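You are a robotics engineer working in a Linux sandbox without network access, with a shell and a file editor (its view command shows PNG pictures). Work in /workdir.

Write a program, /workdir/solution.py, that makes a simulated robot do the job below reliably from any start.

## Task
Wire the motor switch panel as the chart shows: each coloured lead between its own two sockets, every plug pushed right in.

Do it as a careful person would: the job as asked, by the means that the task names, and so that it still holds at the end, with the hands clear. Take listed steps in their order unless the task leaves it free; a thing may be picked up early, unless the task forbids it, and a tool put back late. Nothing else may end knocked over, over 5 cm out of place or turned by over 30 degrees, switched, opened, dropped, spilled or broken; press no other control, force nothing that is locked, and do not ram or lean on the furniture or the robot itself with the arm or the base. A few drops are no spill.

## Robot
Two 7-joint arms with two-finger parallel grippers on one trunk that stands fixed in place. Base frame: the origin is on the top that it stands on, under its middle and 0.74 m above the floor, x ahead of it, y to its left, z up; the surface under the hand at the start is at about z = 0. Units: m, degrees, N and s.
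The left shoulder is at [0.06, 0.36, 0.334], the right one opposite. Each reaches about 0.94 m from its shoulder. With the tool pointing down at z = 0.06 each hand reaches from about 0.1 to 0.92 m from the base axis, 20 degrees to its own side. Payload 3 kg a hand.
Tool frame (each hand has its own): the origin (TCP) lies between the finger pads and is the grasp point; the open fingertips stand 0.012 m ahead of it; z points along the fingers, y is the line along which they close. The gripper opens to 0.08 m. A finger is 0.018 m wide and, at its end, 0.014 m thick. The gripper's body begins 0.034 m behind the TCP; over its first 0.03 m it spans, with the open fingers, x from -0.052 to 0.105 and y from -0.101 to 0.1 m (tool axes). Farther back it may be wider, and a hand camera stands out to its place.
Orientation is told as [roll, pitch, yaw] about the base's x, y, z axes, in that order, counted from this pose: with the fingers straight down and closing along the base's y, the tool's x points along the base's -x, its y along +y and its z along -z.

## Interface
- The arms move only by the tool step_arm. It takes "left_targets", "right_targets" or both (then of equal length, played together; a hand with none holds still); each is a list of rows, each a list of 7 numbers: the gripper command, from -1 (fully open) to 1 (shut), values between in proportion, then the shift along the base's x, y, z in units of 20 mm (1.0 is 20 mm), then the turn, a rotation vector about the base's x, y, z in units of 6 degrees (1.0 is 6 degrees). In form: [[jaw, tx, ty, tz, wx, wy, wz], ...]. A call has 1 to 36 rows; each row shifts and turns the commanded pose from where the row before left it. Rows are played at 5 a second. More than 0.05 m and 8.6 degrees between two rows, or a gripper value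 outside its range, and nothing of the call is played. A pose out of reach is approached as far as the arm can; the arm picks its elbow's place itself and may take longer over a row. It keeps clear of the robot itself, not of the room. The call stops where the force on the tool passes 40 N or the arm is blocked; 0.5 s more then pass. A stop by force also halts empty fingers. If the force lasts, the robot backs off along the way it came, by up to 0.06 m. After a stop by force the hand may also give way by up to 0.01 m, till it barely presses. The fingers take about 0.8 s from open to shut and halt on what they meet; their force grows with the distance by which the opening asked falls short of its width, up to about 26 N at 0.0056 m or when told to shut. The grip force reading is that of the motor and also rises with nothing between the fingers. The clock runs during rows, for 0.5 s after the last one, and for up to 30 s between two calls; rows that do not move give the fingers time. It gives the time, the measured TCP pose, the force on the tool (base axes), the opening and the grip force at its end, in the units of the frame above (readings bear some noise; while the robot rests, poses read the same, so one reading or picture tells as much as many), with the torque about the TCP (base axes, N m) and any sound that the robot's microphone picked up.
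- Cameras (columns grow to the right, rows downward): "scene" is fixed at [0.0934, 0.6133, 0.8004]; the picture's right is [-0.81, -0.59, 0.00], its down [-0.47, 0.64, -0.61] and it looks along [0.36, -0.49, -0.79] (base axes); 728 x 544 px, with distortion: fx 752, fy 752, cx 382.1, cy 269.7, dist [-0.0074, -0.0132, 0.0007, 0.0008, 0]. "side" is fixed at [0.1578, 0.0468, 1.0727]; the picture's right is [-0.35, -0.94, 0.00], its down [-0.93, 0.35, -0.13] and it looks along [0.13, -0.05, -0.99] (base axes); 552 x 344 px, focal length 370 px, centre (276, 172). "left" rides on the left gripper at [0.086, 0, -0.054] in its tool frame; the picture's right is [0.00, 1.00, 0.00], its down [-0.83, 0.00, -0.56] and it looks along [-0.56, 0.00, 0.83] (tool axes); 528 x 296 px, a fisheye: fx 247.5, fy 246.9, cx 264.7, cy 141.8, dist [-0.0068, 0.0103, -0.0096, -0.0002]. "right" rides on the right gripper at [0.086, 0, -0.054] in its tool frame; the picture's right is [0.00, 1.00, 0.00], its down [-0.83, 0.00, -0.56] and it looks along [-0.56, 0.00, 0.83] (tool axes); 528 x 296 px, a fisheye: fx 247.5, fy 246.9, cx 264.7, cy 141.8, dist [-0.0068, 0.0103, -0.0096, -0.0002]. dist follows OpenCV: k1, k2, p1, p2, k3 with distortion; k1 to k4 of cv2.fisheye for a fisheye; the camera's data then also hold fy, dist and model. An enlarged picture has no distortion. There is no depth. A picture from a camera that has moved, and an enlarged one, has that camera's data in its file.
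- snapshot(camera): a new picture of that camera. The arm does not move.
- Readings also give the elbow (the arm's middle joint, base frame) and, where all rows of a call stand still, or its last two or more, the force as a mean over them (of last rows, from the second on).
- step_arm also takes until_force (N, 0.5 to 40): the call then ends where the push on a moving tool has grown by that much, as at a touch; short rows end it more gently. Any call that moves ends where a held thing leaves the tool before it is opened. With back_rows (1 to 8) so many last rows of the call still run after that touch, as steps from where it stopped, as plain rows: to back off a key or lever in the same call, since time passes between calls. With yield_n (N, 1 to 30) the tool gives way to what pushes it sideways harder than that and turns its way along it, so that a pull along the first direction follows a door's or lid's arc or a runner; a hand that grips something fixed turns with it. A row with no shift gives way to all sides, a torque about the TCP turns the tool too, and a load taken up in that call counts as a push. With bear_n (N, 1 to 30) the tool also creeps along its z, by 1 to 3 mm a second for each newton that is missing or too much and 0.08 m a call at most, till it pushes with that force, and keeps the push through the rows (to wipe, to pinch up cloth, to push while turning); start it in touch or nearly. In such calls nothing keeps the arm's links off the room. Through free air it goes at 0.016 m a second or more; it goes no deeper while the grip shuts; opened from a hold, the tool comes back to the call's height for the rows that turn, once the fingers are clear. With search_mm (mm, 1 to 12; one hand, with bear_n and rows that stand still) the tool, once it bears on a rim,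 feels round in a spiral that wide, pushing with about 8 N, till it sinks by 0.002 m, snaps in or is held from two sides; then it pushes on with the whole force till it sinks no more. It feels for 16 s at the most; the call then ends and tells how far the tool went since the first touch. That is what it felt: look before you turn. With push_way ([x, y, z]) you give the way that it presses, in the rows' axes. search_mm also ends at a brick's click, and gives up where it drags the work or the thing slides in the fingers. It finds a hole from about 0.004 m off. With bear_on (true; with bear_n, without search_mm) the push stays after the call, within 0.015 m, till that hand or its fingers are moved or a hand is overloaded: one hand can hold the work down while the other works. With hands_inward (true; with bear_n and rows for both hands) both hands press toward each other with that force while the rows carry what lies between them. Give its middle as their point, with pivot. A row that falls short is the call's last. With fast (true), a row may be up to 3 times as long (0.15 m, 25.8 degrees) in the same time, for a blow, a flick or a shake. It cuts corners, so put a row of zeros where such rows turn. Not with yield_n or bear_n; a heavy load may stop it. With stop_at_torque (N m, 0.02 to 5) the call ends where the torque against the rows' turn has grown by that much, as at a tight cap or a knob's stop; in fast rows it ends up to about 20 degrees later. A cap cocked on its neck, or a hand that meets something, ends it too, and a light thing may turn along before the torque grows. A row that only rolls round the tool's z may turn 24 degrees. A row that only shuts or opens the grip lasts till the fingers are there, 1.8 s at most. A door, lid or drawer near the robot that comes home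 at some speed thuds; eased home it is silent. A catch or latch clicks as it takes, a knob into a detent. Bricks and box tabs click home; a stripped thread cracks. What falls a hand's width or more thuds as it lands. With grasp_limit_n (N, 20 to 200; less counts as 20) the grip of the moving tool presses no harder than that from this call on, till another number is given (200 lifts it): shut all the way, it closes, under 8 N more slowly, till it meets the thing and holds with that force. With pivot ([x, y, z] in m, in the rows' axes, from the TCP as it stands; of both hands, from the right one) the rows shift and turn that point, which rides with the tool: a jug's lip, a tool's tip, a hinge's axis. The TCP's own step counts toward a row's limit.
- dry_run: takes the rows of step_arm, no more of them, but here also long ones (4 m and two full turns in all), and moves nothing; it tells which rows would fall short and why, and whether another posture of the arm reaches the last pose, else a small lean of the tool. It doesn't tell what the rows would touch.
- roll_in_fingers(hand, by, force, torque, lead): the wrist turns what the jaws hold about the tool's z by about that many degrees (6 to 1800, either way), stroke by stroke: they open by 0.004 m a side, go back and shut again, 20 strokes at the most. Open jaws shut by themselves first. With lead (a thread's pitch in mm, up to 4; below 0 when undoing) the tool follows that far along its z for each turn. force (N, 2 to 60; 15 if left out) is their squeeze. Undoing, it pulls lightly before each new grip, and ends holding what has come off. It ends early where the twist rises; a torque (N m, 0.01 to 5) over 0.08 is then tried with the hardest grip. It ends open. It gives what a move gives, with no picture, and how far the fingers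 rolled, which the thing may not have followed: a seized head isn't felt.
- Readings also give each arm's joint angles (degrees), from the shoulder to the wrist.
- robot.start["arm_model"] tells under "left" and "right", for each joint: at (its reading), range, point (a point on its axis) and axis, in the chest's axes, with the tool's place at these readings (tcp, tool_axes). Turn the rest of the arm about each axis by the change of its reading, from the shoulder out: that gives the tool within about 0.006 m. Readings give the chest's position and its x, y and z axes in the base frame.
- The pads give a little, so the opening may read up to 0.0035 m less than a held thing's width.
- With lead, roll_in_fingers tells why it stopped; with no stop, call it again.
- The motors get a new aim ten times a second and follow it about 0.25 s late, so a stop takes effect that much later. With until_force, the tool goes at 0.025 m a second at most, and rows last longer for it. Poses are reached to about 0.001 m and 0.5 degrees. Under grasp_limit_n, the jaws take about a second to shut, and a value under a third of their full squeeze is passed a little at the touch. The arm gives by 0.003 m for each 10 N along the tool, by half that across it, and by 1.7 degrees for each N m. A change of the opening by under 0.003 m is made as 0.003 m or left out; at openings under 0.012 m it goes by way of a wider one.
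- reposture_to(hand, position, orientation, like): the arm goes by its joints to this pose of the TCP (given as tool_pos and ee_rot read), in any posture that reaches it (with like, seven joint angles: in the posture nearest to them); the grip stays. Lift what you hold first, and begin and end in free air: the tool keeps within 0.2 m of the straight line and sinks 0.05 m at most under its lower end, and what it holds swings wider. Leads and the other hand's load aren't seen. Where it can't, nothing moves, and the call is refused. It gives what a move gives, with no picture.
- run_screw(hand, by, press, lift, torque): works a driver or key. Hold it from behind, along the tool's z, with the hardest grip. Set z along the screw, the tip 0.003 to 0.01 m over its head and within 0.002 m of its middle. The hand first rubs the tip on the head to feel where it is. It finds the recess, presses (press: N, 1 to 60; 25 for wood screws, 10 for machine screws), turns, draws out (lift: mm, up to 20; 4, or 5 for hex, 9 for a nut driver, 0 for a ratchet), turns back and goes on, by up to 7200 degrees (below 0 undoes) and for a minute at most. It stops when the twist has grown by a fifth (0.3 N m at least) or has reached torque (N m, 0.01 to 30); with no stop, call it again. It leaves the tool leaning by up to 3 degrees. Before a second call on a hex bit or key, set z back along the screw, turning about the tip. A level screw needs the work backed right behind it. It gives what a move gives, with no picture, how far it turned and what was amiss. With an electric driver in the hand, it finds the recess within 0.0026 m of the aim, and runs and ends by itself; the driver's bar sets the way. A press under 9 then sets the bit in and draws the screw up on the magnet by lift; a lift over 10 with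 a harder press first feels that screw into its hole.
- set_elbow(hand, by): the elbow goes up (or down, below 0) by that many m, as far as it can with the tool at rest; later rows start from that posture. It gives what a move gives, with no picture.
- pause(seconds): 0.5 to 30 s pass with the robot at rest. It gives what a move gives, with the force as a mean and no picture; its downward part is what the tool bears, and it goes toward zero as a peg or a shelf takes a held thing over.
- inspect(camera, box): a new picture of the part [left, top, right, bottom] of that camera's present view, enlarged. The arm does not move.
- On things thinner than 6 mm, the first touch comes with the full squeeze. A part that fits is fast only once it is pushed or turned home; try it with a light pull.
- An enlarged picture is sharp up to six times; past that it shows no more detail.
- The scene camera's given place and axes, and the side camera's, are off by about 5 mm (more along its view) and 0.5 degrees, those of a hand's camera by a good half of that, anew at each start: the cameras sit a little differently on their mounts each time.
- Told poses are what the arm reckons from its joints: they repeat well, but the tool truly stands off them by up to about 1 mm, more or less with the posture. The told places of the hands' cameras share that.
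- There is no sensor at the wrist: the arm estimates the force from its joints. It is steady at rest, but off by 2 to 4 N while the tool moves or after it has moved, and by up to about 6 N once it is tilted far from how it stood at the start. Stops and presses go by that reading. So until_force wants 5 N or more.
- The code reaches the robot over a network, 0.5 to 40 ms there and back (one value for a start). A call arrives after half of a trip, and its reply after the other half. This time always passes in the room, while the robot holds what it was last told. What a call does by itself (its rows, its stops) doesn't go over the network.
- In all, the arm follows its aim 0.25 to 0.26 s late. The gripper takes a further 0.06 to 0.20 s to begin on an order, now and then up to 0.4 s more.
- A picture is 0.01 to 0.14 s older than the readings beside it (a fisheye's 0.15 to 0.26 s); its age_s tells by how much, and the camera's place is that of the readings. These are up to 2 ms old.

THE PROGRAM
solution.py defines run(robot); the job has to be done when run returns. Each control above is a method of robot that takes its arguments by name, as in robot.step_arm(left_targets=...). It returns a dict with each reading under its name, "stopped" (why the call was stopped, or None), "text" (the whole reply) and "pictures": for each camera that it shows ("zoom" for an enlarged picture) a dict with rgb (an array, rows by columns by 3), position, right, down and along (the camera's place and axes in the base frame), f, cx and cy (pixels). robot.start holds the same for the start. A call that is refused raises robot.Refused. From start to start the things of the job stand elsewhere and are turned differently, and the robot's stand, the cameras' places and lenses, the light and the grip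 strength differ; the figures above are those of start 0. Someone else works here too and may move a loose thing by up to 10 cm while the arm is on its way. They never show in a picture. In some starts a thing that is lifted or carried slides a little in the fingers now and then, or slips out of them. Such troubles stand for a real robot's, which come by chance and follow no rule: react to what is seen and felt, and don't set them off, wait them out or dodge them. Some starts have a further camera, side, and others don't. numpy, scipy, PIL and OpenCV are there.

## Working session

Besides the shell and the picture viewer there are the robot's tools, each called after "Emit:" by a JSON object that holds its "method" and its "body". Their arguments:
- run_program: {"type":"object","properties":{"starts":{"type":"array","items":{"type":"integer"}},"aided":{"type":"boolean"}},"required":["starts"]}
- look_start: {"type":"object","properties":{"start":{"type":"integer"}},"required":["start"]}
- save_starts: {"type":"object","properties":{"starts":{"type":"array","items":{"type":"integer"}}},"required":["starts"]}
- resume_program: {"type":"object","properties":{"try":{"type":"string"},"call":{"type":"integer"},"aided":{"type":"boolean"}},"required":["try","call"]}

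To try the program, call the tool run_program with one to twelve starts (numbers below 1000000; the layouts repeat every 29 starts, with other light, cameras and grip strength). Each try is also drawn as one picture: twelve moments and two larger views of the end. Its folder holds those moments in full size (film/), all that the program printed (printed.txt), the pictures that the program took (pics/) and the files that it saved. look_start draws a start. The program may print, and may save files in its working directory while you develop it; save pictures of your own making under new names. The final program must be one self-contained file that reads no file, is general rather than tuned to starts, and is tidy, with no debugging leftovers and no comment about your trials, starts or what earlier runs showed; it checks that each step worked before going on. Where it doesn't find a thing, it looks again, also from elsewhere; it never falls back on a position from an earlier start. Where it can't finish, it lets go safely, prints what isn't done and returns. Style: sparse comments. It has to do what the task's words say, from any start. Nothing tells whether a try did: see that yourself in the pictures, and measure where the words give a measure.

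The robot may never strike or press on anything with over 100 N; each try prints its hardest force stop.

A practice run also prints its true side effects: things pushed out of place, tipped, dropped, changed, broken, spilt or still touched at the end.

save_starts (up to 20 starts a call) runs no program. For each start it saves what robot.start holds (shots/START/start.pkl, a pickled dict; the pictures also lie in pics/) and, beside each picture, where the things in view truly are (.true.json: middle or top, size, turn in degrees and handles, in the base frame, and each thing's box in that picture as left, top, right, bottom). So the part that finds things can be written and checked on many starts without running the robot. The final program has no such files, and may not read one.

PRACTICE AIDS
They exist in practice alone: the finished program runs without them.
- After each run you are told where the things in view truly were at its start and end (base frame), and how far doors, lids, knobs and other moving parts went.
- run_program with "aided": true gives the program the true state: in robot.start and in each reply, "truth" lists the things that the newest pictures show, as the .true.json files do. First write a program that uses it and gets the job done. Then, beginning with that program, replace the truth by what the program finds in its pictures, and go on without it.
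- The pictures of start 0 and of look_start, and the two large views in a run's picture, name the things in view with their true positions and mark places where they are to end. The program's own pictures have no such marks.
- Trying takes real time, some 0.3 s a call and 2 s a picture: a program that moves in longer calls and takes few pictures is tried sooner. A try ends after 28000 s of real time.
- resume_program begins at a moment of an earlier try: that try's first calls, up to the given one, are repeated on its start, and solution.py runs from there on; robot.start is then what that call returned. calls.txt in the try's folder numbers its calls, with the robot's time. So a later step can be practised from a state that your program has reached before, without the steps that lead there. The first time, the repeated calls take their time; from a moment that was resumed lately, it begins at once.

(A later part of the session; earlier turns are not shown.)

```bash
cd /workdir && cat src/f_survey.py
```

```text
def box(xs, ys, zs):
    return lattice(*[np.linspace(a, b, 7) for a, b in (xs, ys, zs)]).reshape(-1, 3)


# The gripper's body, the box at its front and its camera, in tool axes.
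HAND_BODY = np.concatenate([lattice([-0.02, 0, 0.02], np.linspace(-0.1, 0.1, 21), [-0.034, -0.06]).reshape(-1, 3),
                            box((-0.052, -0.027), (-0.047, 0.047), (-0.044, -0.07)),
                            box((0.07, 0.09), (-0.025, 0.025), (-0.047, -0.08)),
                            box((0.09, 0.105), (-0.025, 0.025), (-0.06, -0.08))])


def shadow(view, solids):
    """Mask of the picture's parts that these clouds of points cover."""
    mask = np.zeros(view.rgb.shape[:2], np.uint8)
    for points in solids:
        points = points[(points - view.origin) @ view.axes[2] > 0.005]
        if len(points):
            cv2.fillConvexPoly(mask, cv2.convexHull(view.project(points).round().astype(np.int32)), 1)
    return mask > 0


class Survey:
    """What lies on the table, on a grid in the panel's frame."""
    STEP = 0.002
    US, VS = np.arange(-0.33, 0.2, STEP), np.arange(-0.68, 0.68, STEP)

    def __init__(self, panel, views, hidden):
        """hidden lists solids that are not to be taken for leads."""
        self.panel, self.views, self.maps = panel, views, []
        self.grid = lattice(self.US, self.VS, [0.004])[:, :, 0]
        spots, ranges = panel.place(self.grid), []
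        for view in views:
            unlit = ndimage.binary_opening(view.rgb.max(2) < 14, iterations=2)
            ignore = shadow(view, hidden) | ndimage.binary_dilation(unlit, iterations=5)
            self.maps.append(colour_maps(view, table_colour(view), ignore))
            seen = view.sample(1 - ignore.astype(np.float32), spots) > 0.5
            ranges.append(np.linalg.norm(spots - view.origin, axis=-1) + 10 * ~seen)
        self.source = np.argmin(ranges, 0)
        self.ink = {name: np.choose(self.source, [view.sample(maps[name], spots)
                                                  for view, maps in zip(views, self.maps)])
                    for name in self.maps[0]}
        self.bare = self.ink.pop("bare")
        self.on_table = (cv2.blur(self.bare, (27, 27)) > 0.3) & (spots[..., 0] > 0.125)

    def at(self, layer, points):
        cells = (self.panel.local(points)[..., :2] - [self.US[0], self.VS[0]]) / self.STEP
        return ndimage.map_coordinates(layer, np.moveaxis(cells, -1, 0), order=1)

    def zone(self, us, vs):
        u, v = self.grid[..., 0], self.grid[..., 1]
        return (u > min(us)) & (u < max(us)) & (v > min(vs)) & (v < max(vs))

    def lead(self, colour):
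        """Mask of a lead, without specks and thin dark seams of the table."""
        mask = (self.ink[colour] > 0.5) & self.on_table
        labels, count = ndimage.label(mask, np.ones((3, 3)))
        body = cv2.blur(self.ink[colour], (3, 3)) > 0.55
        return np.r_[False, ndimage.sum(body, labels, np.arange(count) + 1) >= 12][labels]

    def plugs(self, colour, count):
        """Poses (x, y, z, yaw, rise) of up to that many plugs, the clearest first."""
        thick = cv2.GaussianBlur(self.ink[colour], (0, 0), 2.2) * self.on_table
        found = []
        for _ in range(count + 4):
            cell = np.unravel_index(thick.argmax(), thick.shape)
            if thick[cell] < 0.45:
                break
            view, image = self.views[self.source[cell]], self.maps[self.source[cell]][colour]
            x, y, _ = spot = self.panel.place(self.grid[cell])
            margin = max(0.0013, 1.5 * np.linalg.norm(spot - view.origin) / view.focal[0])

            def fit(poses):
                return plug_score(view, image, poses, margin)

            pose, _ = search(fit, [x, y, BARREL, 0, 0], [0.012, 0.012, 0, np.pi, 0], [9, 9, 1, 29, 1], rounds=1)
            pose, score = search(fit, pose, [0.004, 0.004, 0, 0.2, 0], [9, 9, 1, 9, 1], rounds=2)
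            found.append((score, pose))
            thick[np.linalg.norm(self.grid - self.grid[cell], axis=-1) < 0.013] = 0
        plugs = []
        for score, pose in sorted(found, key=lambda item: -item[0]):
            taken = [p[:3] + s * plug_axis(p) for p in plugs for s in np.arange(-0.04, 0.02, 0.004)]
            if score > 0.55 and all(np.linalg.norm(pose[:3] - 0.004 * plug_axis(pose) - t) > 0.009 for t in taken):
                plugs.append(pose)
        return plugs[:count]

    def cable_spots(self, colour):
        """Stretches of free cable behind the plugs, as poses of a plug that would be gripped there."""
        ink = self.ink[colour] * self.lead(colour)
        thick = cv2.GaussianBlur(ink, (0, 0), 2.2)
        ends, spots = self.panel.place(self.grid[thick > 0.85 * thick.max()]), self.panel.place(self.grid[ink > 0.7])
        if not len(spots):
            return []
        yaws = np.linspace(-np.pi, np.pi, 36, endpoint=False)
        along = np.array([unit(yaw) for yaw in yaws])[:, None]
        line = spots[:, None, None] + np.linspace(-0.012, 0.012, 7)[:, None] * along
        aside = 0.007 * np.cross(UP, along)
        ridge = (self.at(ink, line) - self.at(ink, line + aside) - self.at(ink, line - aside)).mean(-1)
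        found = []
        for i in np.argsort(-ridge.max(1)):
            to_end = min(ends - spots[i], key=np.linalg.norm)
            yaw = yaws[np.argmax(ridge[i] + 0.01 * np.sign(along[:, 0] @ to_end))]
            middle = spots[i] - GRIP_AT * unit(yaw)
            if ridge[i].max() > 0.5 and 0.022 < np.linalg.norm(to_end) < 0.09:
                if all(np.linalg.norm(middle[:2] - pose[:2]) > 0.015 for pose in found):
                    found.append(np.r_[middle[:2], BARREL, yaw, 0])
        return found

    def cover(self, upper, lower):
        """How clearly one lead lies across another: it interrupts the other's colour."""
        below, spanned = self.ink[lower], 0.0
        for angle in np.linspace(0, np.pi, 8, endpoint=False):
            shift = 3 * unit(angle)[:2]
            ends = [cv2.warpAffine(below, np.c_[np.eye(2), side * shift], below.shape[::-1]) for side in (-1, 1)]
            spanned = np.maximum(spanned, np.minimum(*ends))
        return float((np.maximum(spanned - below - 0.2, 0) * self.ink[upper] * self.lead(upper)).sum())


def fixed_solids(panel, filled):
    """The panel and the plugs in it, as clouds of points."""
    solids = [box((-0.012, PANEL_DEPTH), (v, v + PANEL_HALF / 3), (0, 0.014))
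              for v in np.linspace(-PANEL_HALF, PANEL_HALF, 6, endpoint=False)]
    solids += [box((-0.002, PANEL_DEPTH), (v, v + 0.1), (0, 0.085)) for v in np.arange(-0.3, 0.25, 0.1)]
    solids += [box((0.02, PANEL_DEPTH), (v, v + 0.1), (0.08, 0.13)) for v in np.arange(-0.3, 0.25, 0.1)]
    solids += [box((-0.032, 0), (v - 0.009, v + 0.009), (0.041, 0.059)) for v in SOCKETS[list(filled)]]
    return [panel.place(points) for points in solids]


def finger_solids(position, axes, opening):
    inner = opening / 2 - 0.002
    parts = [box((-0.011, 0.011), (side * inner, side * (inner + reach)), zs)
             for side in (-1, 1) for reach, zs in ((0.018, (-0.008, 0.012)), (0.031, (-0.035, -0.006)))]
    parts += [box((-0.02, 0.02), (y, y + 0.05), (-0.04, -0.03)) for y in (-0.1, -0.05, 0.0, 0.05)]
    return [position + points @ axes.T for points in parts]
```

```bash
cd /workdir && cat src/b_calib.py src/c_panel.py src/d_chart.py src/e_leads.py
```

```text
def mount_error(view, position, axes):
    """Shift and turn of the camera on its mount (tool axes), from the edges of the fully open fingers."""
    # Edges in mm (outward from the pad, along the tool), with the brighter side on their left.
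    edges = [((9.1, -4), (9.1, 8), 8), ((0.4, -13), (6.3, -7), 8), ((14.1, 8), (14.1, -4), 3),
             ((17, -19.5), (9, -7), -3), ((25.5, -20.1), (16, -6.2), -3),
             ((7.5, 9.9), (0, 9.9), 3), ((10, 9.9), (13.3, 9.9), 2)]
    marks = []
    for a, b, count in edges:
        along = np.subtract(b, a)
        normal = np.sign(count) * np.array([along[1], -along[0]]) / np.linalg.norm(along)
        marks += [[p + 0.6 * normal, p - 0.6 * normal] for p in np.linspace(a, b, abs(count))]
    marks = np.array(marks) / 1000
    points = np.concatenate([np.stack([np.full(marks.shape[:2], 0.009), side * (0.04 + marks[..., 0]),
                                       marks[..., 1]], -1) for side in (-1, 1)])
    grey = cv2.GaussianBlur(view.rgb.mean(2), (0, 0), 0.8)
    grey /= np.median(grey)

    eye, along = (view.origin - position) @ axes, view.axes[2] @ axes

    def contrast(errors):
        rays = points - eye - errors[:, None, None, :3]
        rays -= errors[:, 3, None, None, None] * np.cross(along, rays)
        level = view.sample(grey, view.origin + rays @ axes.T)
        return np.tanh(2 * (level[..., 0] - level[..., 1])).mean(1)

    error, _ = search(contrast, [0, 0, 0, 0], [0.012, 0.012, 0.012, 0], [25, 25, 25, 1], rounds=1)
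    error, quality = search(contrast, error, [0.0015, 0.0015, 0.0015, 0.018], [7, 7, 7, 9])
    return error[:3], error[3] * along, quality


class Panel:
    """Frame of the panel: u runs into its face, v along it to the left, z stays z."""

    def __init__(self, x, y, yaw):
        self.origin, self.yaw = np.array([x, y, 0.0]), yaw
        self.inward, self.left = unit(yaw), unit(yaw + np.pi / 2)
        self.axes = np.array([self.inward, self.left, UP])

    def place(self, uvz):
        return self.origin + np.asarray(uvz) @ self.axes

    def local(self, points):
        return (points - self.origin) @ self.axes.T

    def pose(self, u, v, z, pitch=0.0):
        """A tool pose that faces the panel."""
        return np.r_[self.place([u, v, z]), self.yaw, pitch]


def table_colour(view):
    """Median colour of the table top in front of the robot."""
    spots = lattice(np.arange(0.18, 0.40, 0.005), np.arange(-0.45, 0.45, 0.005), [0.0]).reshape(-1, 3)
    colours = view.sample(view.rgb, spots)
    return np.median(colours[colours.sum(1) > 60], 0)


def goldness(view, table):
    rgb = cv2.GaussianBlur(view.rgb, (0, 0), 0.6) / table * np.float32([1.0, 0.87, 0.73])
    return np.clip((np.minimum(rgb[..., 0], 1.2 * rgb[..., 1]) - rgb[..., 2]) / (rgb.mean(2) + 0.3), 0, 0.6)


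def ring_score(view, gold, centres, yaw=0.0):
    """How much each point looks like the middle of a socket's gold ring."""
    turns = np.linspace(0, 2 * np.pi, 10, endpoint=False)[:, None]
    circle = np.cos(turns) * unit(yaw + np.pi / 2) + np.sin(turns) * UP
    ring, around = (view.sample(gold, centres[..., None, :] + r * circle) for r in (0.0052, 0.0105))
    return ring.mean(-1) - ring.std(-1) - around.mean(-1) - 0.4 * view.sample(gold, centres)


def find_ring(view, gold, panel, v):
    """Middle of the ring near v in a distant picture, and its score."""
    spot, score = search(lambda uvz: ring_score(view, gold, panel.place(uvz), panel.yaw),
                         [0, v, SOCKET_Z], [0.006, 0.006, 0], [17, 17, 1])
    return panel.place(spot), score


def fit_ring(view, gold, panel, v):
    """Middle of the ring near v, from its outer edge in an enlarged picture, and its score."""
    turns = np.linspace(0, 2 * np.pi, 32, endpoint=False)[:, None]
    circle = np.cos(turns) * panel.left + np.sin(turns) * UP

    def edge(uvz):
        inner, outer = (view.sample(gold, panel.place(uvz)[:, None] + (RING + r) * circle) for r in (-0.0004, 0.0004))
        return (inner - outer).mean(1)

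    spot, score = search(edge, [0, v, SOCKET_Z], [0, 0.006, 0.006], [1, 31, 31])
    return panel.place(spot), score


def find_panel(views):
    """Fits the row of twelve rings; returns None unless nearly all of them are seen."""
    step = 0.002
    xs, ys = np.arange(0.32, 0.62, step), np.arange(-0.6, 0.6, step)
    golds = [goldness(view, table_colour(view)) for view in views]
    spots = lattice(xs, ys, [SOCKET_Z])[:, :, 0]
    rings = np.max([ring_score(view, gold, spots) for view, gold in zip(views, golds)], 0)
    rings = ndimage.gaussian_filter(np.clip(ndimage.maximum_filter(rings, 3), 0, 0.15), 1)

    def row_score(poses):
        x, y, yaw = poses.T[..., None]
        cells = [(x - SOCKETS * np.sin(yaw) - xs[0]) / step, (y + SOCKETS * np.cos(yaw) - ys[0]) / step]
        return ndimage.map_coordinates(rings, cells, order=0).sum(1)

    rough = Panel(*search(row_score, [0.46, 0, 0], [0.12, 0.3, 0.3], [61, 151, 61], rounds=1)[0])
    seen = []
    for v in SOCKETS:
        centre, score = max((find_ring(view, gold, rough, v) for view, gold in zip(views, golds)),
                            key=lambda found: found[1])
        if score > 0.06:
            seen.append((v, *centre[:2]))
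    if len(seen) < 11:
        return None
    seen = np.array(seen)
    (dx, dy), (x, y) = np.polyfit(seen[:, 0], seen[:, 1:], 1)
    return Panel(x, y, np.arctan2(-dx, dy))


def read_chart(view, panel):
    """Follows lines across the chart's wires and returns {colour: its two sockets}, or None."""
    heights, widths = np.arange(0.36, 0.06, -0.001), np.arange(0.42, -0.42, -0.001)
    picture = view.sample(view.rgb, panel.place(lattice([0.25], widths, heights)[0].swapaxes(0, 1)))
    paper = cv2.blur(cv2.morphologyEx(picture, cv2.MORPH_CLOSE, np.ones((25, 25), np.uint8)), (15, 15))
    card = paper.min(2) > 0.72 * np.percentile(paper.min(2), 97)
    red, green, blue = np.moveaxis(picture / (paper + 1), -1, 0)
    inks = {"red": red - np.maximum(green, blue) > 0.17,
            "blue": blue - np.maximum(red, green) > 0.12,
            "yellow": np.minimum(red, green) - blue > 0.25,
            "green": green - np.maximum(red, blue) > 0.07}
    inks["red"] &= ~inks["yellow"]
    coloured = ndimage.binary_dilation(np.any(list(inks.values()), 0), iterations=2)
    inks["black"] = (np.maximum(np.maximum(red, green), blue) < 0.5) & ~coloured
    columns, votes = np.arange(len(widths)), []
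    for slope in np.arange(-0.1, 0.11, 0.02):
        for row in range(0, len(heights), 2):
            rows = np.clip(row + slope * (columns - columns.mean()), 0, len(heights) - 1).astype(int)
            wires = []
            for colour, ink in inks.items():
                ends = np.flatnonzero(np.diff(np.r_[0, (ink & card)[rows, columns], 0]))
                runs = [(a + b) / 2 for a, b in ends.reshape(-1, 2) if 2 <= b - a <= 16]
                if len(runs) != 2:
                    break
                wires += [(at, colour) for at in runs]
            else:
                votes += match_terminals(sorted(wires))
    best = max(votes, key=votes.count, default=None)
    if best is None or votes.count(best) < max(4, 0.7 * len(votes)):
        return None
    return {colour: [i for i, c in enumerate(best) if c == colour] for colour in COLOURS}


def match_terminals(wires):
    """Spreads ten inked wires over the twelve terminals; the two left over take the white one."""
    at, found = np.array([w[0] for w in wires]), []
    for blank in combinations(range(12), 2):
        spacing = np.delete(SOCKETS, blank)
        error = np.polyval(np.polyfit(spacing, at, 2), spacing) - at
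        if np.abs(error).max() < 0.012 * np.ptp(at):
            colours = iter(w[1] for w in wires)
            found.append(tuple("white" if i in blank else next(colours) for i in range(12)))
    return found if len(found) == 1 else []


def colour_maps(view, table, ignore):
    """For each lead colour, and for the bare table, a picture that is 1 on it and 0 elsewhere."""
    ratio = cv2.GaussianBlur(view.rgb, (0, 0), 0.5) / table
    grey = ratio.mean(2)
    plain = (np.ptp(ratio, axis=2) < 0.16 * grey) & ~ignore
    light = np.ones_like(grey)
    for tolerance, sigma in ((0.55, 6), (0.22, 3)):
        weight = (plain & (np.abs(np.log(grey / light + 1e-3)) < tolerance)).astype(np.float32)
        level, share = (cv2.resize(cv2.GaussianBlur(cv2.resize(image, None, None, 0.25, 0.25, cv2.INTER_AREA),
                                                    (0, 0), sigma), grey.shape[::-1])
                        for image in (weight * grey, weight))
        light = (level + 0.01 * light) / (share + 0.01)
    red, green, blue = np.moveaxis(ratio / light[..., None], -1, 0)
    top, low = np.maximum(np.maximum(red, green), blue), np.minimum(np.minimum(red, green), blue)
    tint = np.maximum(np.abs(green - 0.6 * red - 0.4 * blue) - 0.035, 0.4 * (top - low - 0.24))
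    maps = {"red": (red - np.maximum(green, blue)) / (0.4 * red + 0.1),
            "blue": np.minimum((blue - green) / (0.35 * blue + 0.15), (1.2 - red) / 0.5),
            "white": np.minimum(np.minimum((blue - 1.05) / 0.55, (red - 0.7) / 0.4), (green - 0.9) / 0.45),
            "yellow": (np.minimum(red, 2.2 * green - 1.1 * red) - blue) / (0.45 * green + 0.15),
            "black": (0.82 - red + np.minimum(blue - red, 0.15) - 5 * np.maximum(tint, 0)) / 0.5,
            "green": np.minimum(green - red, 0.6 * (green - red) + green - blue) / (0.4 * green + 0.12),
            "bare": 1.0 * ((top - low < 0.2) & (low > 0.6) & (top < 1.3))}
    return {colour: np.where(ignore, 0, np.clip(image, 0, 1)).astype(np.float32) for colour, image in maps.items()}


def outline_table():
    """Rows of station, radius, angle round the axis (0 is the side) and outward lean along the axis."""
    rows = [(s, BARREL, a, 0) for s in np.linspace(-0.015, 0.008, 6) for a in (0, np.pi)]
    rows += [(FRONT - 0.0002, BARREL - 0.0001, a, 1) for a in np.radians([35, 48, 60, 120, 132, 145])]
    rows += [(REAR + 0.0007, BARREL - 0.0002, a, 1) for a in np.radians([-25, -38, -142, -155])]
    rows += [(s, r, a, 0) for s, r in ((-0.0235, 0.0031), (-0.0255, 0.0028)) for a in (0, np.pi)]
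    return np.array(rows).T


def arc(station, radius, first, last, count):
    return np.array([(station, radius, a, 1) for a in np.radians(np.linspace(first, last, count))]).T


OUTLINE = outline_table()
FLANKS = OUTLINE[:, OUTLINE[0] < FRONT - 0.001]
FRONT_RIM = arc(FRONT, BARREL, 30, 150, 12)
REAR_GLEAM = arc(REAR + 0.00135, BARREL - 0.001, 55, 125, 8)


def plug_axis(poses):
    """Pin direction of poses (x, y, z, yaw, rise)."""
    yaw, rise = poses[..., 3], poses[..., 4]
    return np.stack([np.cos(yaw) * np.cos(rise), np.sin(yaw) * np.cos(rise), np.sin(rise)], -1)


def plug_outline(view, poses, table=OUTLINE):
    """Points on the outline of plugs as the view sees them, and the outward directions there."""
    station, radius, angle, lean = table[..., None]
    axis = plug_axis(poses)[:, None]
    middle = poses[:, None, :3] + station * axis
    ray = middle - view.origin
    ray /= np.linalg.norm(ray, axis=-1, keepdims=True)
    side = np.cross(axis, ray)
    side /= np.linalg.norm(side, axis=-1, keepdims=True) + 1e-9
    ahead, rim = np.cross(ray, side), np.cross(side, axis)
    squash = (rim * ahead).sum(-1, keepdims=True)
    points = middle + radius * (np.cos(angle) * side + np.sin(angle) * np.sign(squash) * rim)
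    outward = np.cos(angle) * (1 - lean + lean * (np.abs(squash) + 0.15)) * side + np.sin(angle) * ahead
    return points, outward / np.linalg.norm(outward, axis=-1, keepdims=True)


def plug_score(view, image, poses, margin):
    """About 1 where a plug of the image's colour has that pose."""
    points, outward = plug_outline(view, poses)
    edges = view.sample(image, points - margin * outward) - view.sample(image, points + margin * outward)
    axis = plug_axis(poses)[:, None]
    side = np.cross(UP, axis)

    def level(stations, offset=0.0):
        return view.sample(image, poses[:, None, :3] + np.array(stations)[:, None] * axis + offset * side)

    def thread(stations):
        return np.max([level(stations, offset) for offset in (-0.003, 0, 0.003)], 0).mean(1)

    body = level([-0.022, -0.014, -0.006, 0.002, 0.007]).mean(1)
    return 0.6 * edges.mean(1) + 0.25 * body + 0.15 * (thread([-0.033, -0.039]) - thread([0.031, 0.035]))


def fit_held_plug(view, expected):
    """Pose of the plug between the pads, from an enlarged picture, and how well its outline shows."""
    basis = np.zeros((4, 5))
    basis[:, :3] = [unit(expected[3]), unit(expected[3] + np.pi / 2), UP, -0.5 * GRIP_AT * UP]
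    basis[3, 4] = 1
    weight = np.where((FLANKS[3] == 0) & (FLANKS[0] > -0.012), 0.3, 1.0)

    def scorer(margin):
        image = np.log(cv2.GaussianBlur(view.rgb, (0, 0), 0.6 * margin * view.focal[0] / 0.1) + 12)

        def across(poses, table, offsets):
            points, outward = plug_outline(view, poses, table)
            return [view.sample(image, points + offset * outward) for offset in offsets]

        def score(changes):
            poses = expected + changes @ basis
            flanks = np.linalg.norm(np.subtract(*across(poses, FLANKS, (-margin, margin))), axis=-1)
            front = np.subtract(*across(poses, FRONT_RIM, (-margin, margin))).reshape(len(poses), 2, -1, 3)
            front = np.linalg.norm(front.mean(2), axis=-1).min(1)
            inner, ridge, outer = across(poses, REAR_GLEAM, (-0.0007, 0, 0.0007))
            gleam = (ridge - 0.35 * inner - 0.65 * outer).mean((1, 2))
            doubt = np.log1p((changes / [0.004, 0.001, 0.001, 0.07]) ** 2) @ [0.02, 0.01, 0.04, 0.01]
            return (0.4 * np.tanh(flanks / 0.35) @ weight / weight.sum() + 0.3 * front / (front + 0.1)
                    + 0.3 * np.tanh(gleam / 0.25) - doubt - 1.5 * changes[:, 3] ** 2)
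        return score

    change, _ = search(scorer(0.0005), np.zeros(4), [0.012, 0.0008, 0.005, 0.35], [17, 3, 21, 23], rounds=1)
    change, score = search(scorer(0.0003), change, [0.002, 0.0007, 0.001, 0.05], [9, 7, 9, 9], rounds=2)
    return expected + change @ basis, score
```

```bash
cd /workdir && cat dev/shim.py dev/build.sh dev/ld.py dev/story.py dev/t_plan.py dev/lay.py && ls dev runs
```

```text
# ---- dev shim
import pickle as _pk, time as _tm, traceback as _tb
_LOG=[]
def NOTE(_t,**k): _LOG.append(("note",_t,k))
class _Proxy:
    def __init__(s,r): s._r=r; s.start=r.start; s.Refused=r.Refused; s.n=0; s.t=0
    def __getattr__(s,name):
        f=getattr(s._r,name)
        def g(**k):
            r=f(**k); s.n+=1; d=dict(r); d['n']=s.n
            if 'pictures' in d:
                d['pictures']={c:{**{a:b for a,b in p.items() if a!='rgb'},'jpg':cv2.imencode('.jpg',p['rgb'],[cv2.IMWRITE_JPEG_QUALITY,97])[1]} for c,p in d['pictures'].items()}
            _LOG.append((name,k,d)); return r
        return g
_run=run
_init=Job.__init__
def _keep(s,r): _init(s,r); globals()['_JOB']=s
Job.__init__=_keep
def run(robot):
    try: _run(_Proxy(robot))
    except Exception: print(_tb.format_exc()[-1500:])
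    j=_JOB; _LOG.append(('job',0,dict(mount=j.arms.mount,panel=j.panel and (*j.panel.origin[:2],j.panel.yaw),table=j.table,filled=j.planner and j.planner.filled,wiring=j.planner and j.planner.wiring)))
    _pk.dump(_LOG,open('log.pkl','wb'))
#!/bin/bash
cd /workdir; cat src/*.py dev/shim.py $@ > solution.py; python3 -c "import ast;ast.parse(open('solution.py').read())" && wc -l solution.py
import sys,glob,pickle,time; sys.path.insert(0,'/workdir/dev')
from mont import mont
DEBUG=[]
exec(''.join(open(f).read() for f in sorted(glob.glob('/workdir/src/*.py'))))
np.set_printoptions(precision=2,suppress=True,linewidth=170)
def rot(rpy): return attitude(*np.radians(rpy)[::-1])
S9=(0,4,5,7,8,16,19,24,25,26,27,28)
def save(f,rgb): cv2.imwrite(f,np.ascontiguousarray(np.clip(rgb,0,255).astype(np.uint8)[...,::-1]) if rgb.ndim==3 else np.clip(rgb,0,255).astype(np.uint8))
def bgr(rgb): return np.ascontiguousarray(np.clip(rgb,0,255).astype(np.uint8)[...,::-1])
def load9(s):
    L=pickle.load(open(f'/workdir/runs/009_start{s}/log.pkl','rb')); off={}
    def tool(k,h): st=L[k][1]['state']; return np.array(st[h+'_tool_pos']),rot(st[h+'_ee_rot'])
    for k,h in enumerate(HANDS): off[h]=mount_error(View(L[k][1]['pictures'][h]),*tool(k,h))
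    def view(k):
        h=list(L[k][1]['pictures'])[0]; return View(L[k][1]['pictures'][h],tool(k,h)[1]@off[h][0],tool(k,h)[1]@off[h][1])
    return L,view,tool,off
class Log:
    def __init__(s,run):
        s.L=pickle.load(open(f'/workdir/runs/{run}/log.pkl','rb')); s.job=s.L[-1][2]; s.panel=Panel(*s.job['panel']); s.pics=[]; st=None
        for i,(name,k,d) in enumerate(s.L):
            if name in('step_arm','pause','reposture_to'): st=d
            if name in('snapshot','inspect'): s.pics.append((i,name,k['camera'],d,st))
    def frame(s,st,h): return np.array(st[h+'_tool_pos']),rot(st[h+'_ee_rot'])
    def view(s,p):
        i,name,h,d,st=p; pic=dict(list(d['pictures'].values())[0]); pic['rgb']=cv2.imdecode(pic['jpg'],1)
        return View(pic,*s.job['mount'][h]@s.frame(st,h)[1].T)
    def uvz(s,p): return (s.panel.local(np.array(p[:3]))*1000).round(1)
    def truth(s,d,col): return [f"{s.uvz(t['centre']).round(0)}y{t['yaw']+90:.0f}t{t['tilt']}" for t in d.get('truth',[]) if t['name']==col+' plug']
    def story(s,verbose=False):
        col=None; last=None
        for i,(name,k,d) in enumerate(s.L):
            if name!='note' and name!='job': last=d
            if name=='step_arm': st=d
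            if name=='step_arm' and (d['stopped'] and 'until_force' not in k or d.get('heard') not in (None,'snap')): print('     #',d['n'],'STOP/heard',str(d['stopped'])[:90],d.get('heard'))
            if name=='note':
                if k=='plan': col=d['colour']; hand=d['hand']; print(f"#{last['n']} t={st['time_s']:.0f}",col,'park' if d['park'] else f"-> {d['socket']}",hand,'plug',s.uvz(d['plug']),round(np.degrees(d['plug'][3])),'pitch',d['grasp'][4],'goal',s.uvz(d['goal']).round(0),d.get('kind'),'side',d.get('side'),'cost',round(d.get('cost',0),1))
                elif k=='fit':
                    p,ax=d['frame']; e=(d['plug'][:3]-p-ax@d['held'][0])*1000
                    T=[t for t in last.get('truth',[]) if t['name']==col+' plug']; tr=''
                    if T: t=min(T,key=lambda t:np.linalg.norm(t['centre']-d['plug'][:3])); tr=f"err {(d['plug'][:3]-t['centre'])*1000} tilt {t['tilt']} yaw {t['yaw']+90:.0f}"
                    print(f"     #{last['n']} fit d={e.round(1)} rise {np.degrees(d['plug'][4]):.1f} q {d['quality']:.2f} ring {(s.uvz(d['ring'])-[0,SOCKETS[d['socket']]*1000,50])[1:].round(1)} {d['clarity']:.2f}",tr)
                elif k=='near':
                    if verbose: print('     near',s.uvz(d['plug']),round(np.degrees(d['plug'][3])),'grasp',s.uvz(d['grasp']),round(np.degrees(d['grasp'][3])))
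                elif k in('enter','push','search'): print('      ',k,round(d['depth']*1000,1),d.get('snapped',''),'F',st[hand+'_force'],'w',st[hand+'_gripper_width'])
                else: print('     #',last and last['n'],k,d)
exec(open('/workdir/dev/ld.py').read())
for r in sys.argv[1:]: print('==',r); Log(r).story()
# usage: t_plan.py run:index ... : planner options on a logged survey
exec(open('/workdir/dev/maps.py').read().split("if __name__")[0])
def state(G,a):
    filled={}; cur=None
    for name,k,d in G.L[:a[0]]:
        if name=='note' and k=='plan':
            cur=d
            if d.get('kind')=='seated': filled={s:c for s,c in filled.items() if c!=d['colour']}
        if name=='note' and k=='push' and d['snapped']: filled[cur['socket']]=cur['colour']
    return filled
def survey_of(G,ps):
    f=state(G,ps[0]); hidden=fixed_solids(G.panel,f)
    for p in ps: hidden+=finger_solids(*G.frame(p[4],p[2]),p[4][p[2]+'_gripper_width'])
    pl=Planner(G.panel,G.job['wiring']); pl.filled=f
    return Survey(G.panel,[G.view(p) for p in ps],hidden),pl
if __name__=='__main__':
  for arg in sys.argv[1:]:
    run,_,sel=arg.partition(':'); G=Log(run); sv,pl=survey_of(G,surveys(G)[int(sel)]); t=time.time()
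    ag=pl.agenda(sv); M=pl.moves(sv,*ag[0]); print(arg,pl.filled,ag,len(M),f'{time.time()-t:.1f}s')
    print('   holds',[(round(c,1),h.kind,G.uvz(h.pose)[:2].round().tolist(),round(np.degrees(h.pose[3]))) for c,h in pl.holds(sv,ag[0][0])])
    for c,m in M[:3]: print('  ',round(c,1),m.hand,m.hold.kind,G.uvz(m.hold.pose),'side',m.hold.side,'yaw',round(np.degrees(m.grasp[3])),'pitch',m.grasp[4],'->',m.socket,G.uvz(m.goal)); pl.carry_legs(m,m.grasp)
# hanging, laid and final place of the far plug for each lay-down, relative to the goal lane (side folded to +)
exec(open('/workdir/dev/ld.py').read())
for run in sys.argv[1:]:
    G=Log(run); cur=None; seq=[]
    def flush():
        if cur is None: return
        h=cur['hand']; v1=G.uvz(cur['goal'])[1]; s=cur['side']
        hi=[i for i,d in enumerate(seq) if d[h+'_tool_pos'][2]>0.32 and d[h+'_gripper_width']<0.015]
        if not hi or hi[-1]+1>=len(seq): return
        def B(d):
            T=[t for t in d.get('truth',[]) if t['name']==cur['colour']+' plug']
            if len(T)<2: return None
            t=max(T,key=lambda t:np.linalg.norm(np.array(t['centre'])-seq[hi[-1]+1][h+'_tool_pos']) if d is not seq[hi[-1]] else -t['centre'][2]); p=G.uvz(t['centre'])
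            return f"({p[0]:4.0f},{(p[1]-v1)*s:4.0f},{p[2]:3.0f} y{((t['yaw']+90+180)%360-180)*s:4.0f} t{t['tilt']:2})"
        print(run[9:],cur['n'],cur['colour'][:3],cur['kind'][:4],cur['socket'],'side',s,'p',cur['grasp'][4],'u',G.uvz(cur['goal'])[0].round(),'hang',B(seq[hi[-1]]),'laid',B(seq[hi[-1]+1]),'end',B(seq[-1]))
    n=0
    for name,k,d in G.L:
        if name=='note' and k in('plan','trouble'):
            flush(); cur=dict(d,n=n) if k=='plan' else None; seq=[]
        elif name=='step_arm': seq.append(d); n=d['n']
    flush()
dev:
base.py
base2.py
build.sh
calls.py
e1.py
e2.py
e3.py
e4.py
e5.py
e6.py
e7.py
fitset.py
geo.py
lay.py
ld.py
maps.py
mont.py
q.sh
raw.py
shim.py
story.py
t_fit.py
t_fit2.py
t_plan.py
t_survey.py
x1.py
x2.py
x3.py
x4.py
xs.py
zooms.py

runs:
003_start0
004_start0
005_start0
006_start0
007_start0
008_start0
009_start0
009_start16
009_start19
009_start24
009_start25
009_start26
009_start27
009_start28
009_start4
009_start5
009_start7
009_start8
010_start0
010_start4
011_start0
012_start0
012_start16
012_start4
012_start5
012_start7
013_start0
013_start1
013_start2
013_start4
013_start5
014_start0
015_start0
015_start1
015_start24
015_start4
015_start7
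016_start0
```

View /workdir/start0/pics/000_scene.png

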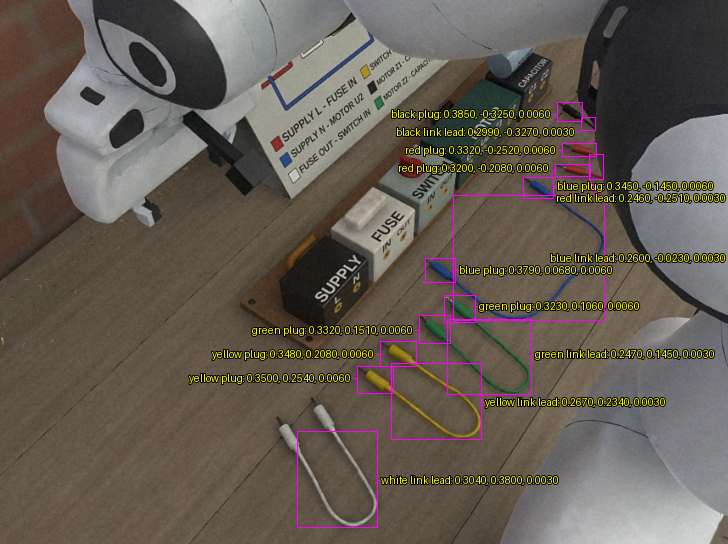

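```bash
cd /workdir && ls runs/015_start0 runs/015_start0/film | head -40; cat dev/calls.py dev/maps.py dev/zooms.py dev/q.sh; python3 dev/story.py 015_start0 | cut -c1-170 | grep -v "enter\|push"
```

```text
runs/015_start0:
calls.txt
film
film.png
log.pkl
pics
printed.txt
solution.py

runs/015_start0/film:
00_0s.png
01_26s.png
02_52s.png
03_79s.png
04_106s.png
05_134s.png
06_157s.png
07_202s.png
08_256s.png
09_321s.png
10_399s.png
11_492s.png
# usage: calls.py run a b : calls with numbers a..b
exec(open('/workdir/dev/ld.py').read())
G=Log(sys.argv[1]); a,b=int(sys.argv[2]),int(sys.argv[3]); full=len(sys.argv)>4
for name,k,d in G.L:
    if name in('note','job') or not a<=d['n']<=b: continue
    if name=='step_arm':
        for h in HANDS:
            if h+'_targets' in k:
                r=np.array(k[h+'_targets']); o={x:y for x,y in k.items() if 'targets' not in x}
                print('#',d['n'],h,len(r),'rows',(r[:,1:4].sum(0)*20).round(1),o,'->',G.uvz(d[h+'_tool_pos']),d[h+'_ee_rot'],'F',d[h+'_force'],'w',d[h+'_gripper_width'],d.get('heard'),'|',str(d['stopped'])[:160])
                if full: print('      q',d[h+'_joint angles'],'T',d[h+'_ft_torque'])
        if 'reach' in d['text']: print('     TEXT',[l for l in d['text'].split('\n') if 'reach' in l])
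    else: print('#',d['n'],name,d['text'][:200].replace('\n',' ') if name in('dry_run',) else '')
# usage: maps.py run [first last]: rectified surveys
exec(open('/workdir/dev/ld.py').read())
def surveys(G):
    out=[]
    for a,b in zip(G.pics,G.pics[1:]):
        if a[1]==b[1]=='snapshot' and a[2]=='left' and b[2]=='right' and b[0]==a[0]+1 and abs(a[4]['left_ee_rot'][1]-24)<2: out.append((a,b))
    return out
def rect(G,a,b,res=0.0015,u=(0.12,-0.3),v=0.6):
    g=G.panel.place(lattice(np.arange(u[0],u[1],-res),np.arange(v,-v,-res),[0.006])[:,:,0]); A,B=G.view(a),G.view(b)
    return bgr(1.25*np.where((G.panel.local(g)[...,1]>0.09)[...,None],A.sample(A.rgb,g),B.sample(B.rgb,g)))
if __name__=='__main__':
    ims=[];lab=[]
    for arg in sys.argv[1:]:
        run,_,sel=arg.partition(':'); G=Log(run); S=surveys(G); idx=eval(f'list(range(len(S)))[{sel or ":"}]'); idx=idx if isinstance(idx,list) else [idx]
        for i in idx: ims.append(rect(G,*S[i])); lab.append(f"{run[4:]} {i} #{S[i][0][3]['n']}")
    mont(ims,2,'/workdir/tmp/a.png',1,lab)
# usage: zooms.py run:n ... (n = call number of the inspect, or all)
exec(open('/workdir/dev/ld.py').read())
def fits(run):
    G=Log(run); out=[]
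    for i,(name,k,d) in enumerate(G.L):
        if name=='note' and k=='fit':
            p=[p for p in G.pics if p[0]<i and p[1]=='inspect'][-1]; out.append((G,p,d))
    return out
def draw(G,p,plug,ring=None):
    V=G.view(p); im=bgr(V.rgb*1.3); pts,_=plug_outline(V,plug[None])
    for q in V.project(pts[0]): cv2.circle(im,tuple(q.round().astype(int)),2,(255,0,255),-1)
    for q in V.project(plug[:3]+np.array([[TIP],[0.018]])*plug_axis(plug)): cv2.circle(im,tuple(q.round().astype(int)),2,(0,255,255),-1)
    if ring is not None:
        t=np.linspace(0,6.28,16)[:,None]
        for q in V.project(ring+RING*(np.cos(t)*G.panel.left+np.sin(t)*UP)): cv2.circle(im,tuple(q.round().astype(int)),1,(0,255,0),-1)
    return im
if __name__=='__main__':
    ims=[];lab=[]
    for arg in sys.argv[1:]:
        run,_,sel=arg.partition(':')
        for G,p,d in fits(run):
            if not sel or str(p[3]['n']) in sel.split(','): ims.append(draw(G,p,d['plug'],d['ring'])); lab.append(f"{run[4:]} #{p[3]['n']}")
    mont(ims,3,'/workdir/tmp/a.png',1,lab)
python3 dev/calls.py $1 $2 $3 q | sed 's/| None//; s/None//' | cut -c1-250 | grep -v "snapshot" | awk '{ if ($1=="q") printf " %s\n", substr($0, 7, index($0,"T [")-7); else printf "%s%s", $0, (($0 ~ / rows /) ? "" : "\n") }'
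== 015_start0
#13 t=12 yellow park left plug [-78.3 247.3   6. ] 0 pitch 0.0 goal [-49. 530.  14.] plug side 1 cost 0.4
#28 t=40 green park right plug [-97.3 190.7   6. ] -12 pitch 0.0 goal [ -49. -470.   14.] plug side -1 cost 0.8
#43 t=68 blue -> 7 right plug [ -84.3 -104.6    6. ] -8 pitch 0.0 goal [-45. -83.  47.] plug side 1 cost 0.5
     #50 fit d=[-0.2  0.2 -0. ] rise 0.2 q 0.94 ring [0.3 0.6] 0.49 err [0.08 0.53 0.13] tilt 90 yaw 0
#61 t=89 blue -> 1 left plug [-49.3 107.7   6. ] -9 pitch -0.25 goal [-47. 223.  49.] plug side -1 cost 0.9
     #68 fit d=[-0.4  0.1 -0.8] rise 0.9 q 0.83 ring [ 0.4 -0.7] 0.45 err [-0.8   0.7  -0.73] tilt 90 yaw 0
#79 t=111 yellow -> 6 left plug [-41.3 528.7   6. ] 5 pitch 0.0 goal [-45. -45.  47.] plug side 1 cost 0.1
     #88 fit d=[-0.9  0.2 -0.2] rise -1.4 q 0.95 ring [ 0.8 -0.2] 0.44 err [ 0.04  1.58 -0.67] tilt 88 yaw -1
#99 t=141 yellow -> 5 right plug [-48.3  19.7   6. ] 20 pitch -0.13 goal [-46.  19.  48.] plug side -1 cost 3.6
     #106 fit d=[ 1.3  0.2 -0.8] rise -0.2 q 0.90 ring [0.3 0.5] 0.53 err [ 0.81  1.23 -0.79] tilt 87 yaw 1
#117 t=162 white -> 3 left plug [-41.  411.7   6. ] -21 pitch 0.0 goal [-45. 121.  47.] plug side -1 cost 0.1
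     #126 fit d=[-3.9  0.1 -0.3] rise -1.4 q 0.83 ring [ 0.6 -0.3] 0.39 
#137 t=191 white -> 4 left plug [-59.   46.3   6. ] -34 pitch -0.13 goal [-46.  57.  48.] plug side 1 cost 4.3
     #144 fit d=[-1.2  0.3 -0.1] rise -5.2 q 0.59 ring [ 1.  -0.5] 0.53 
#156 t=212 red -> 0 left plug [ -98.3 -212.     6. ] 17 pitch 0.0 goal [-45. 261.  47.] plug side 1 cost 1.8
     #165 fit d=[-0.   0.2 -0.2] rise -0.8 q 0.94 ring [ 0.5 -0.1] 0.31 err [-0.16  0.7   0.07] tilt 90 yaw 0
#176 t=244 red -> 2 right plug [-43.3 333.7   6. ] 24 pitch -0.25 goal [-47. 159.  49.] plug side -1 cost 4.9
     #183 fit d=[ 3.9  0.4 -0.2] rise -4.3 q 0.82 ring [0.5 0.1] 0.48 err [ 2.67  1.31 -0.59] tilt 90 yaw -1
#194 t=268 black -> 10 left plug [ -55.  -329.7    6. ] -13 pitch -0.25 goal [ -47. -223.   49.] plug side 1 cost 2.1
     #203 fit d=[ 2.1  0.2 -0.3] rise -10.4 q 0.72 ring [ 0.5 -0.6] 0.55 err [3.05 0.81 0.65] tilt 93 yaw 1
     # 207 STOP/heard stopped in row 5 (left hand): it sank and bears again, or is held from two sides; the comm None
       search 9.0  F [0.9, 1.7, 0.8] w 0.0101
     #213 fit d=[ 4.4  0.  -0.7] rise -19.6 q 0.72 ring [ 0.5 -0.8] 0.52 err [20.08  0.4  -2.22] tilt 98 yaw 3
     # 220 trouble {'text': 'the black plug did not go home'}
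#229 t=329 black -> 10 left plug [ -87.  -157.3    6. ] -1 pitch -0.25 goal [ -47. -223.   49.] plug side 1 cost 1.1
     #238 fit d=[ 0.   0.2 -0.1] rise -0.5 q 0.84 ring [ 0.5 -0.3] 0.55 err [ 0.21  0.69 -0.36] tilt 90 yaw 0
#248 t=359 black -> 8 left plug [ -25.3 -263.3    6. ] 6 pitch -0.32 goal [ -48. -121.   49.] plug side 1 cost 5.4
     #255 fit d=[ 3.9  0.6 -0.1] rise -3.6 q 0.76 ring [ 0.8 -0.3] 0.58 err [-1.94  1.12  0.04] tilt 90 yaw 0
#268 t=382 green -> 11 right plug [ -40.7 -471.3    6. ] -8 pitch -0.25 goal [ -47. -261.   49.] plug side -1 cost 3.5
     #277 fit d=[0.  0.4 0.3] rise -2.8 q 0.69 ring [0. 0.] 0.55 err [0.89 0.29 0.31] tilt 87 yaw 0
#288 t=416 green -> 9 right plug [ -47.  -341.7    6. ] -27 pitch -0.25 goal [ -47. -159.   49.] plug side 1 cost 10.4
     # 294 trouble {'text': 'a motion was stopped: out of reach'}
#311 t=434 green -> 11 left plug [ -10. -261.   50.] 0 pitch -0.25 goal [ -47. -261.   49.] seated side -1 cost 10.7
     # 316 STOP/heard None pop
     #320 fit d=[-2.2  0.4 -0.1] rise -1.1 q 0.72 ring [ 0.7 -0.8] 0.54 err [-3.36  1.34 -0.08] tilt 90 yaw 0
#331 t=465 green -> 9 left plug [ -27.3 -325.3    6. ] -7 pitch -0.32 goal [ -48. -159.   49.] plug side 1 cost 6.8
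     #338 fit d=[-1.3  0.4 -0.5] rise 0.1 q 0.66 ring [ 0.7 -0.9] 0.55 err [-1.77  1.24 -0.37] tilt 93 yaw 1
```

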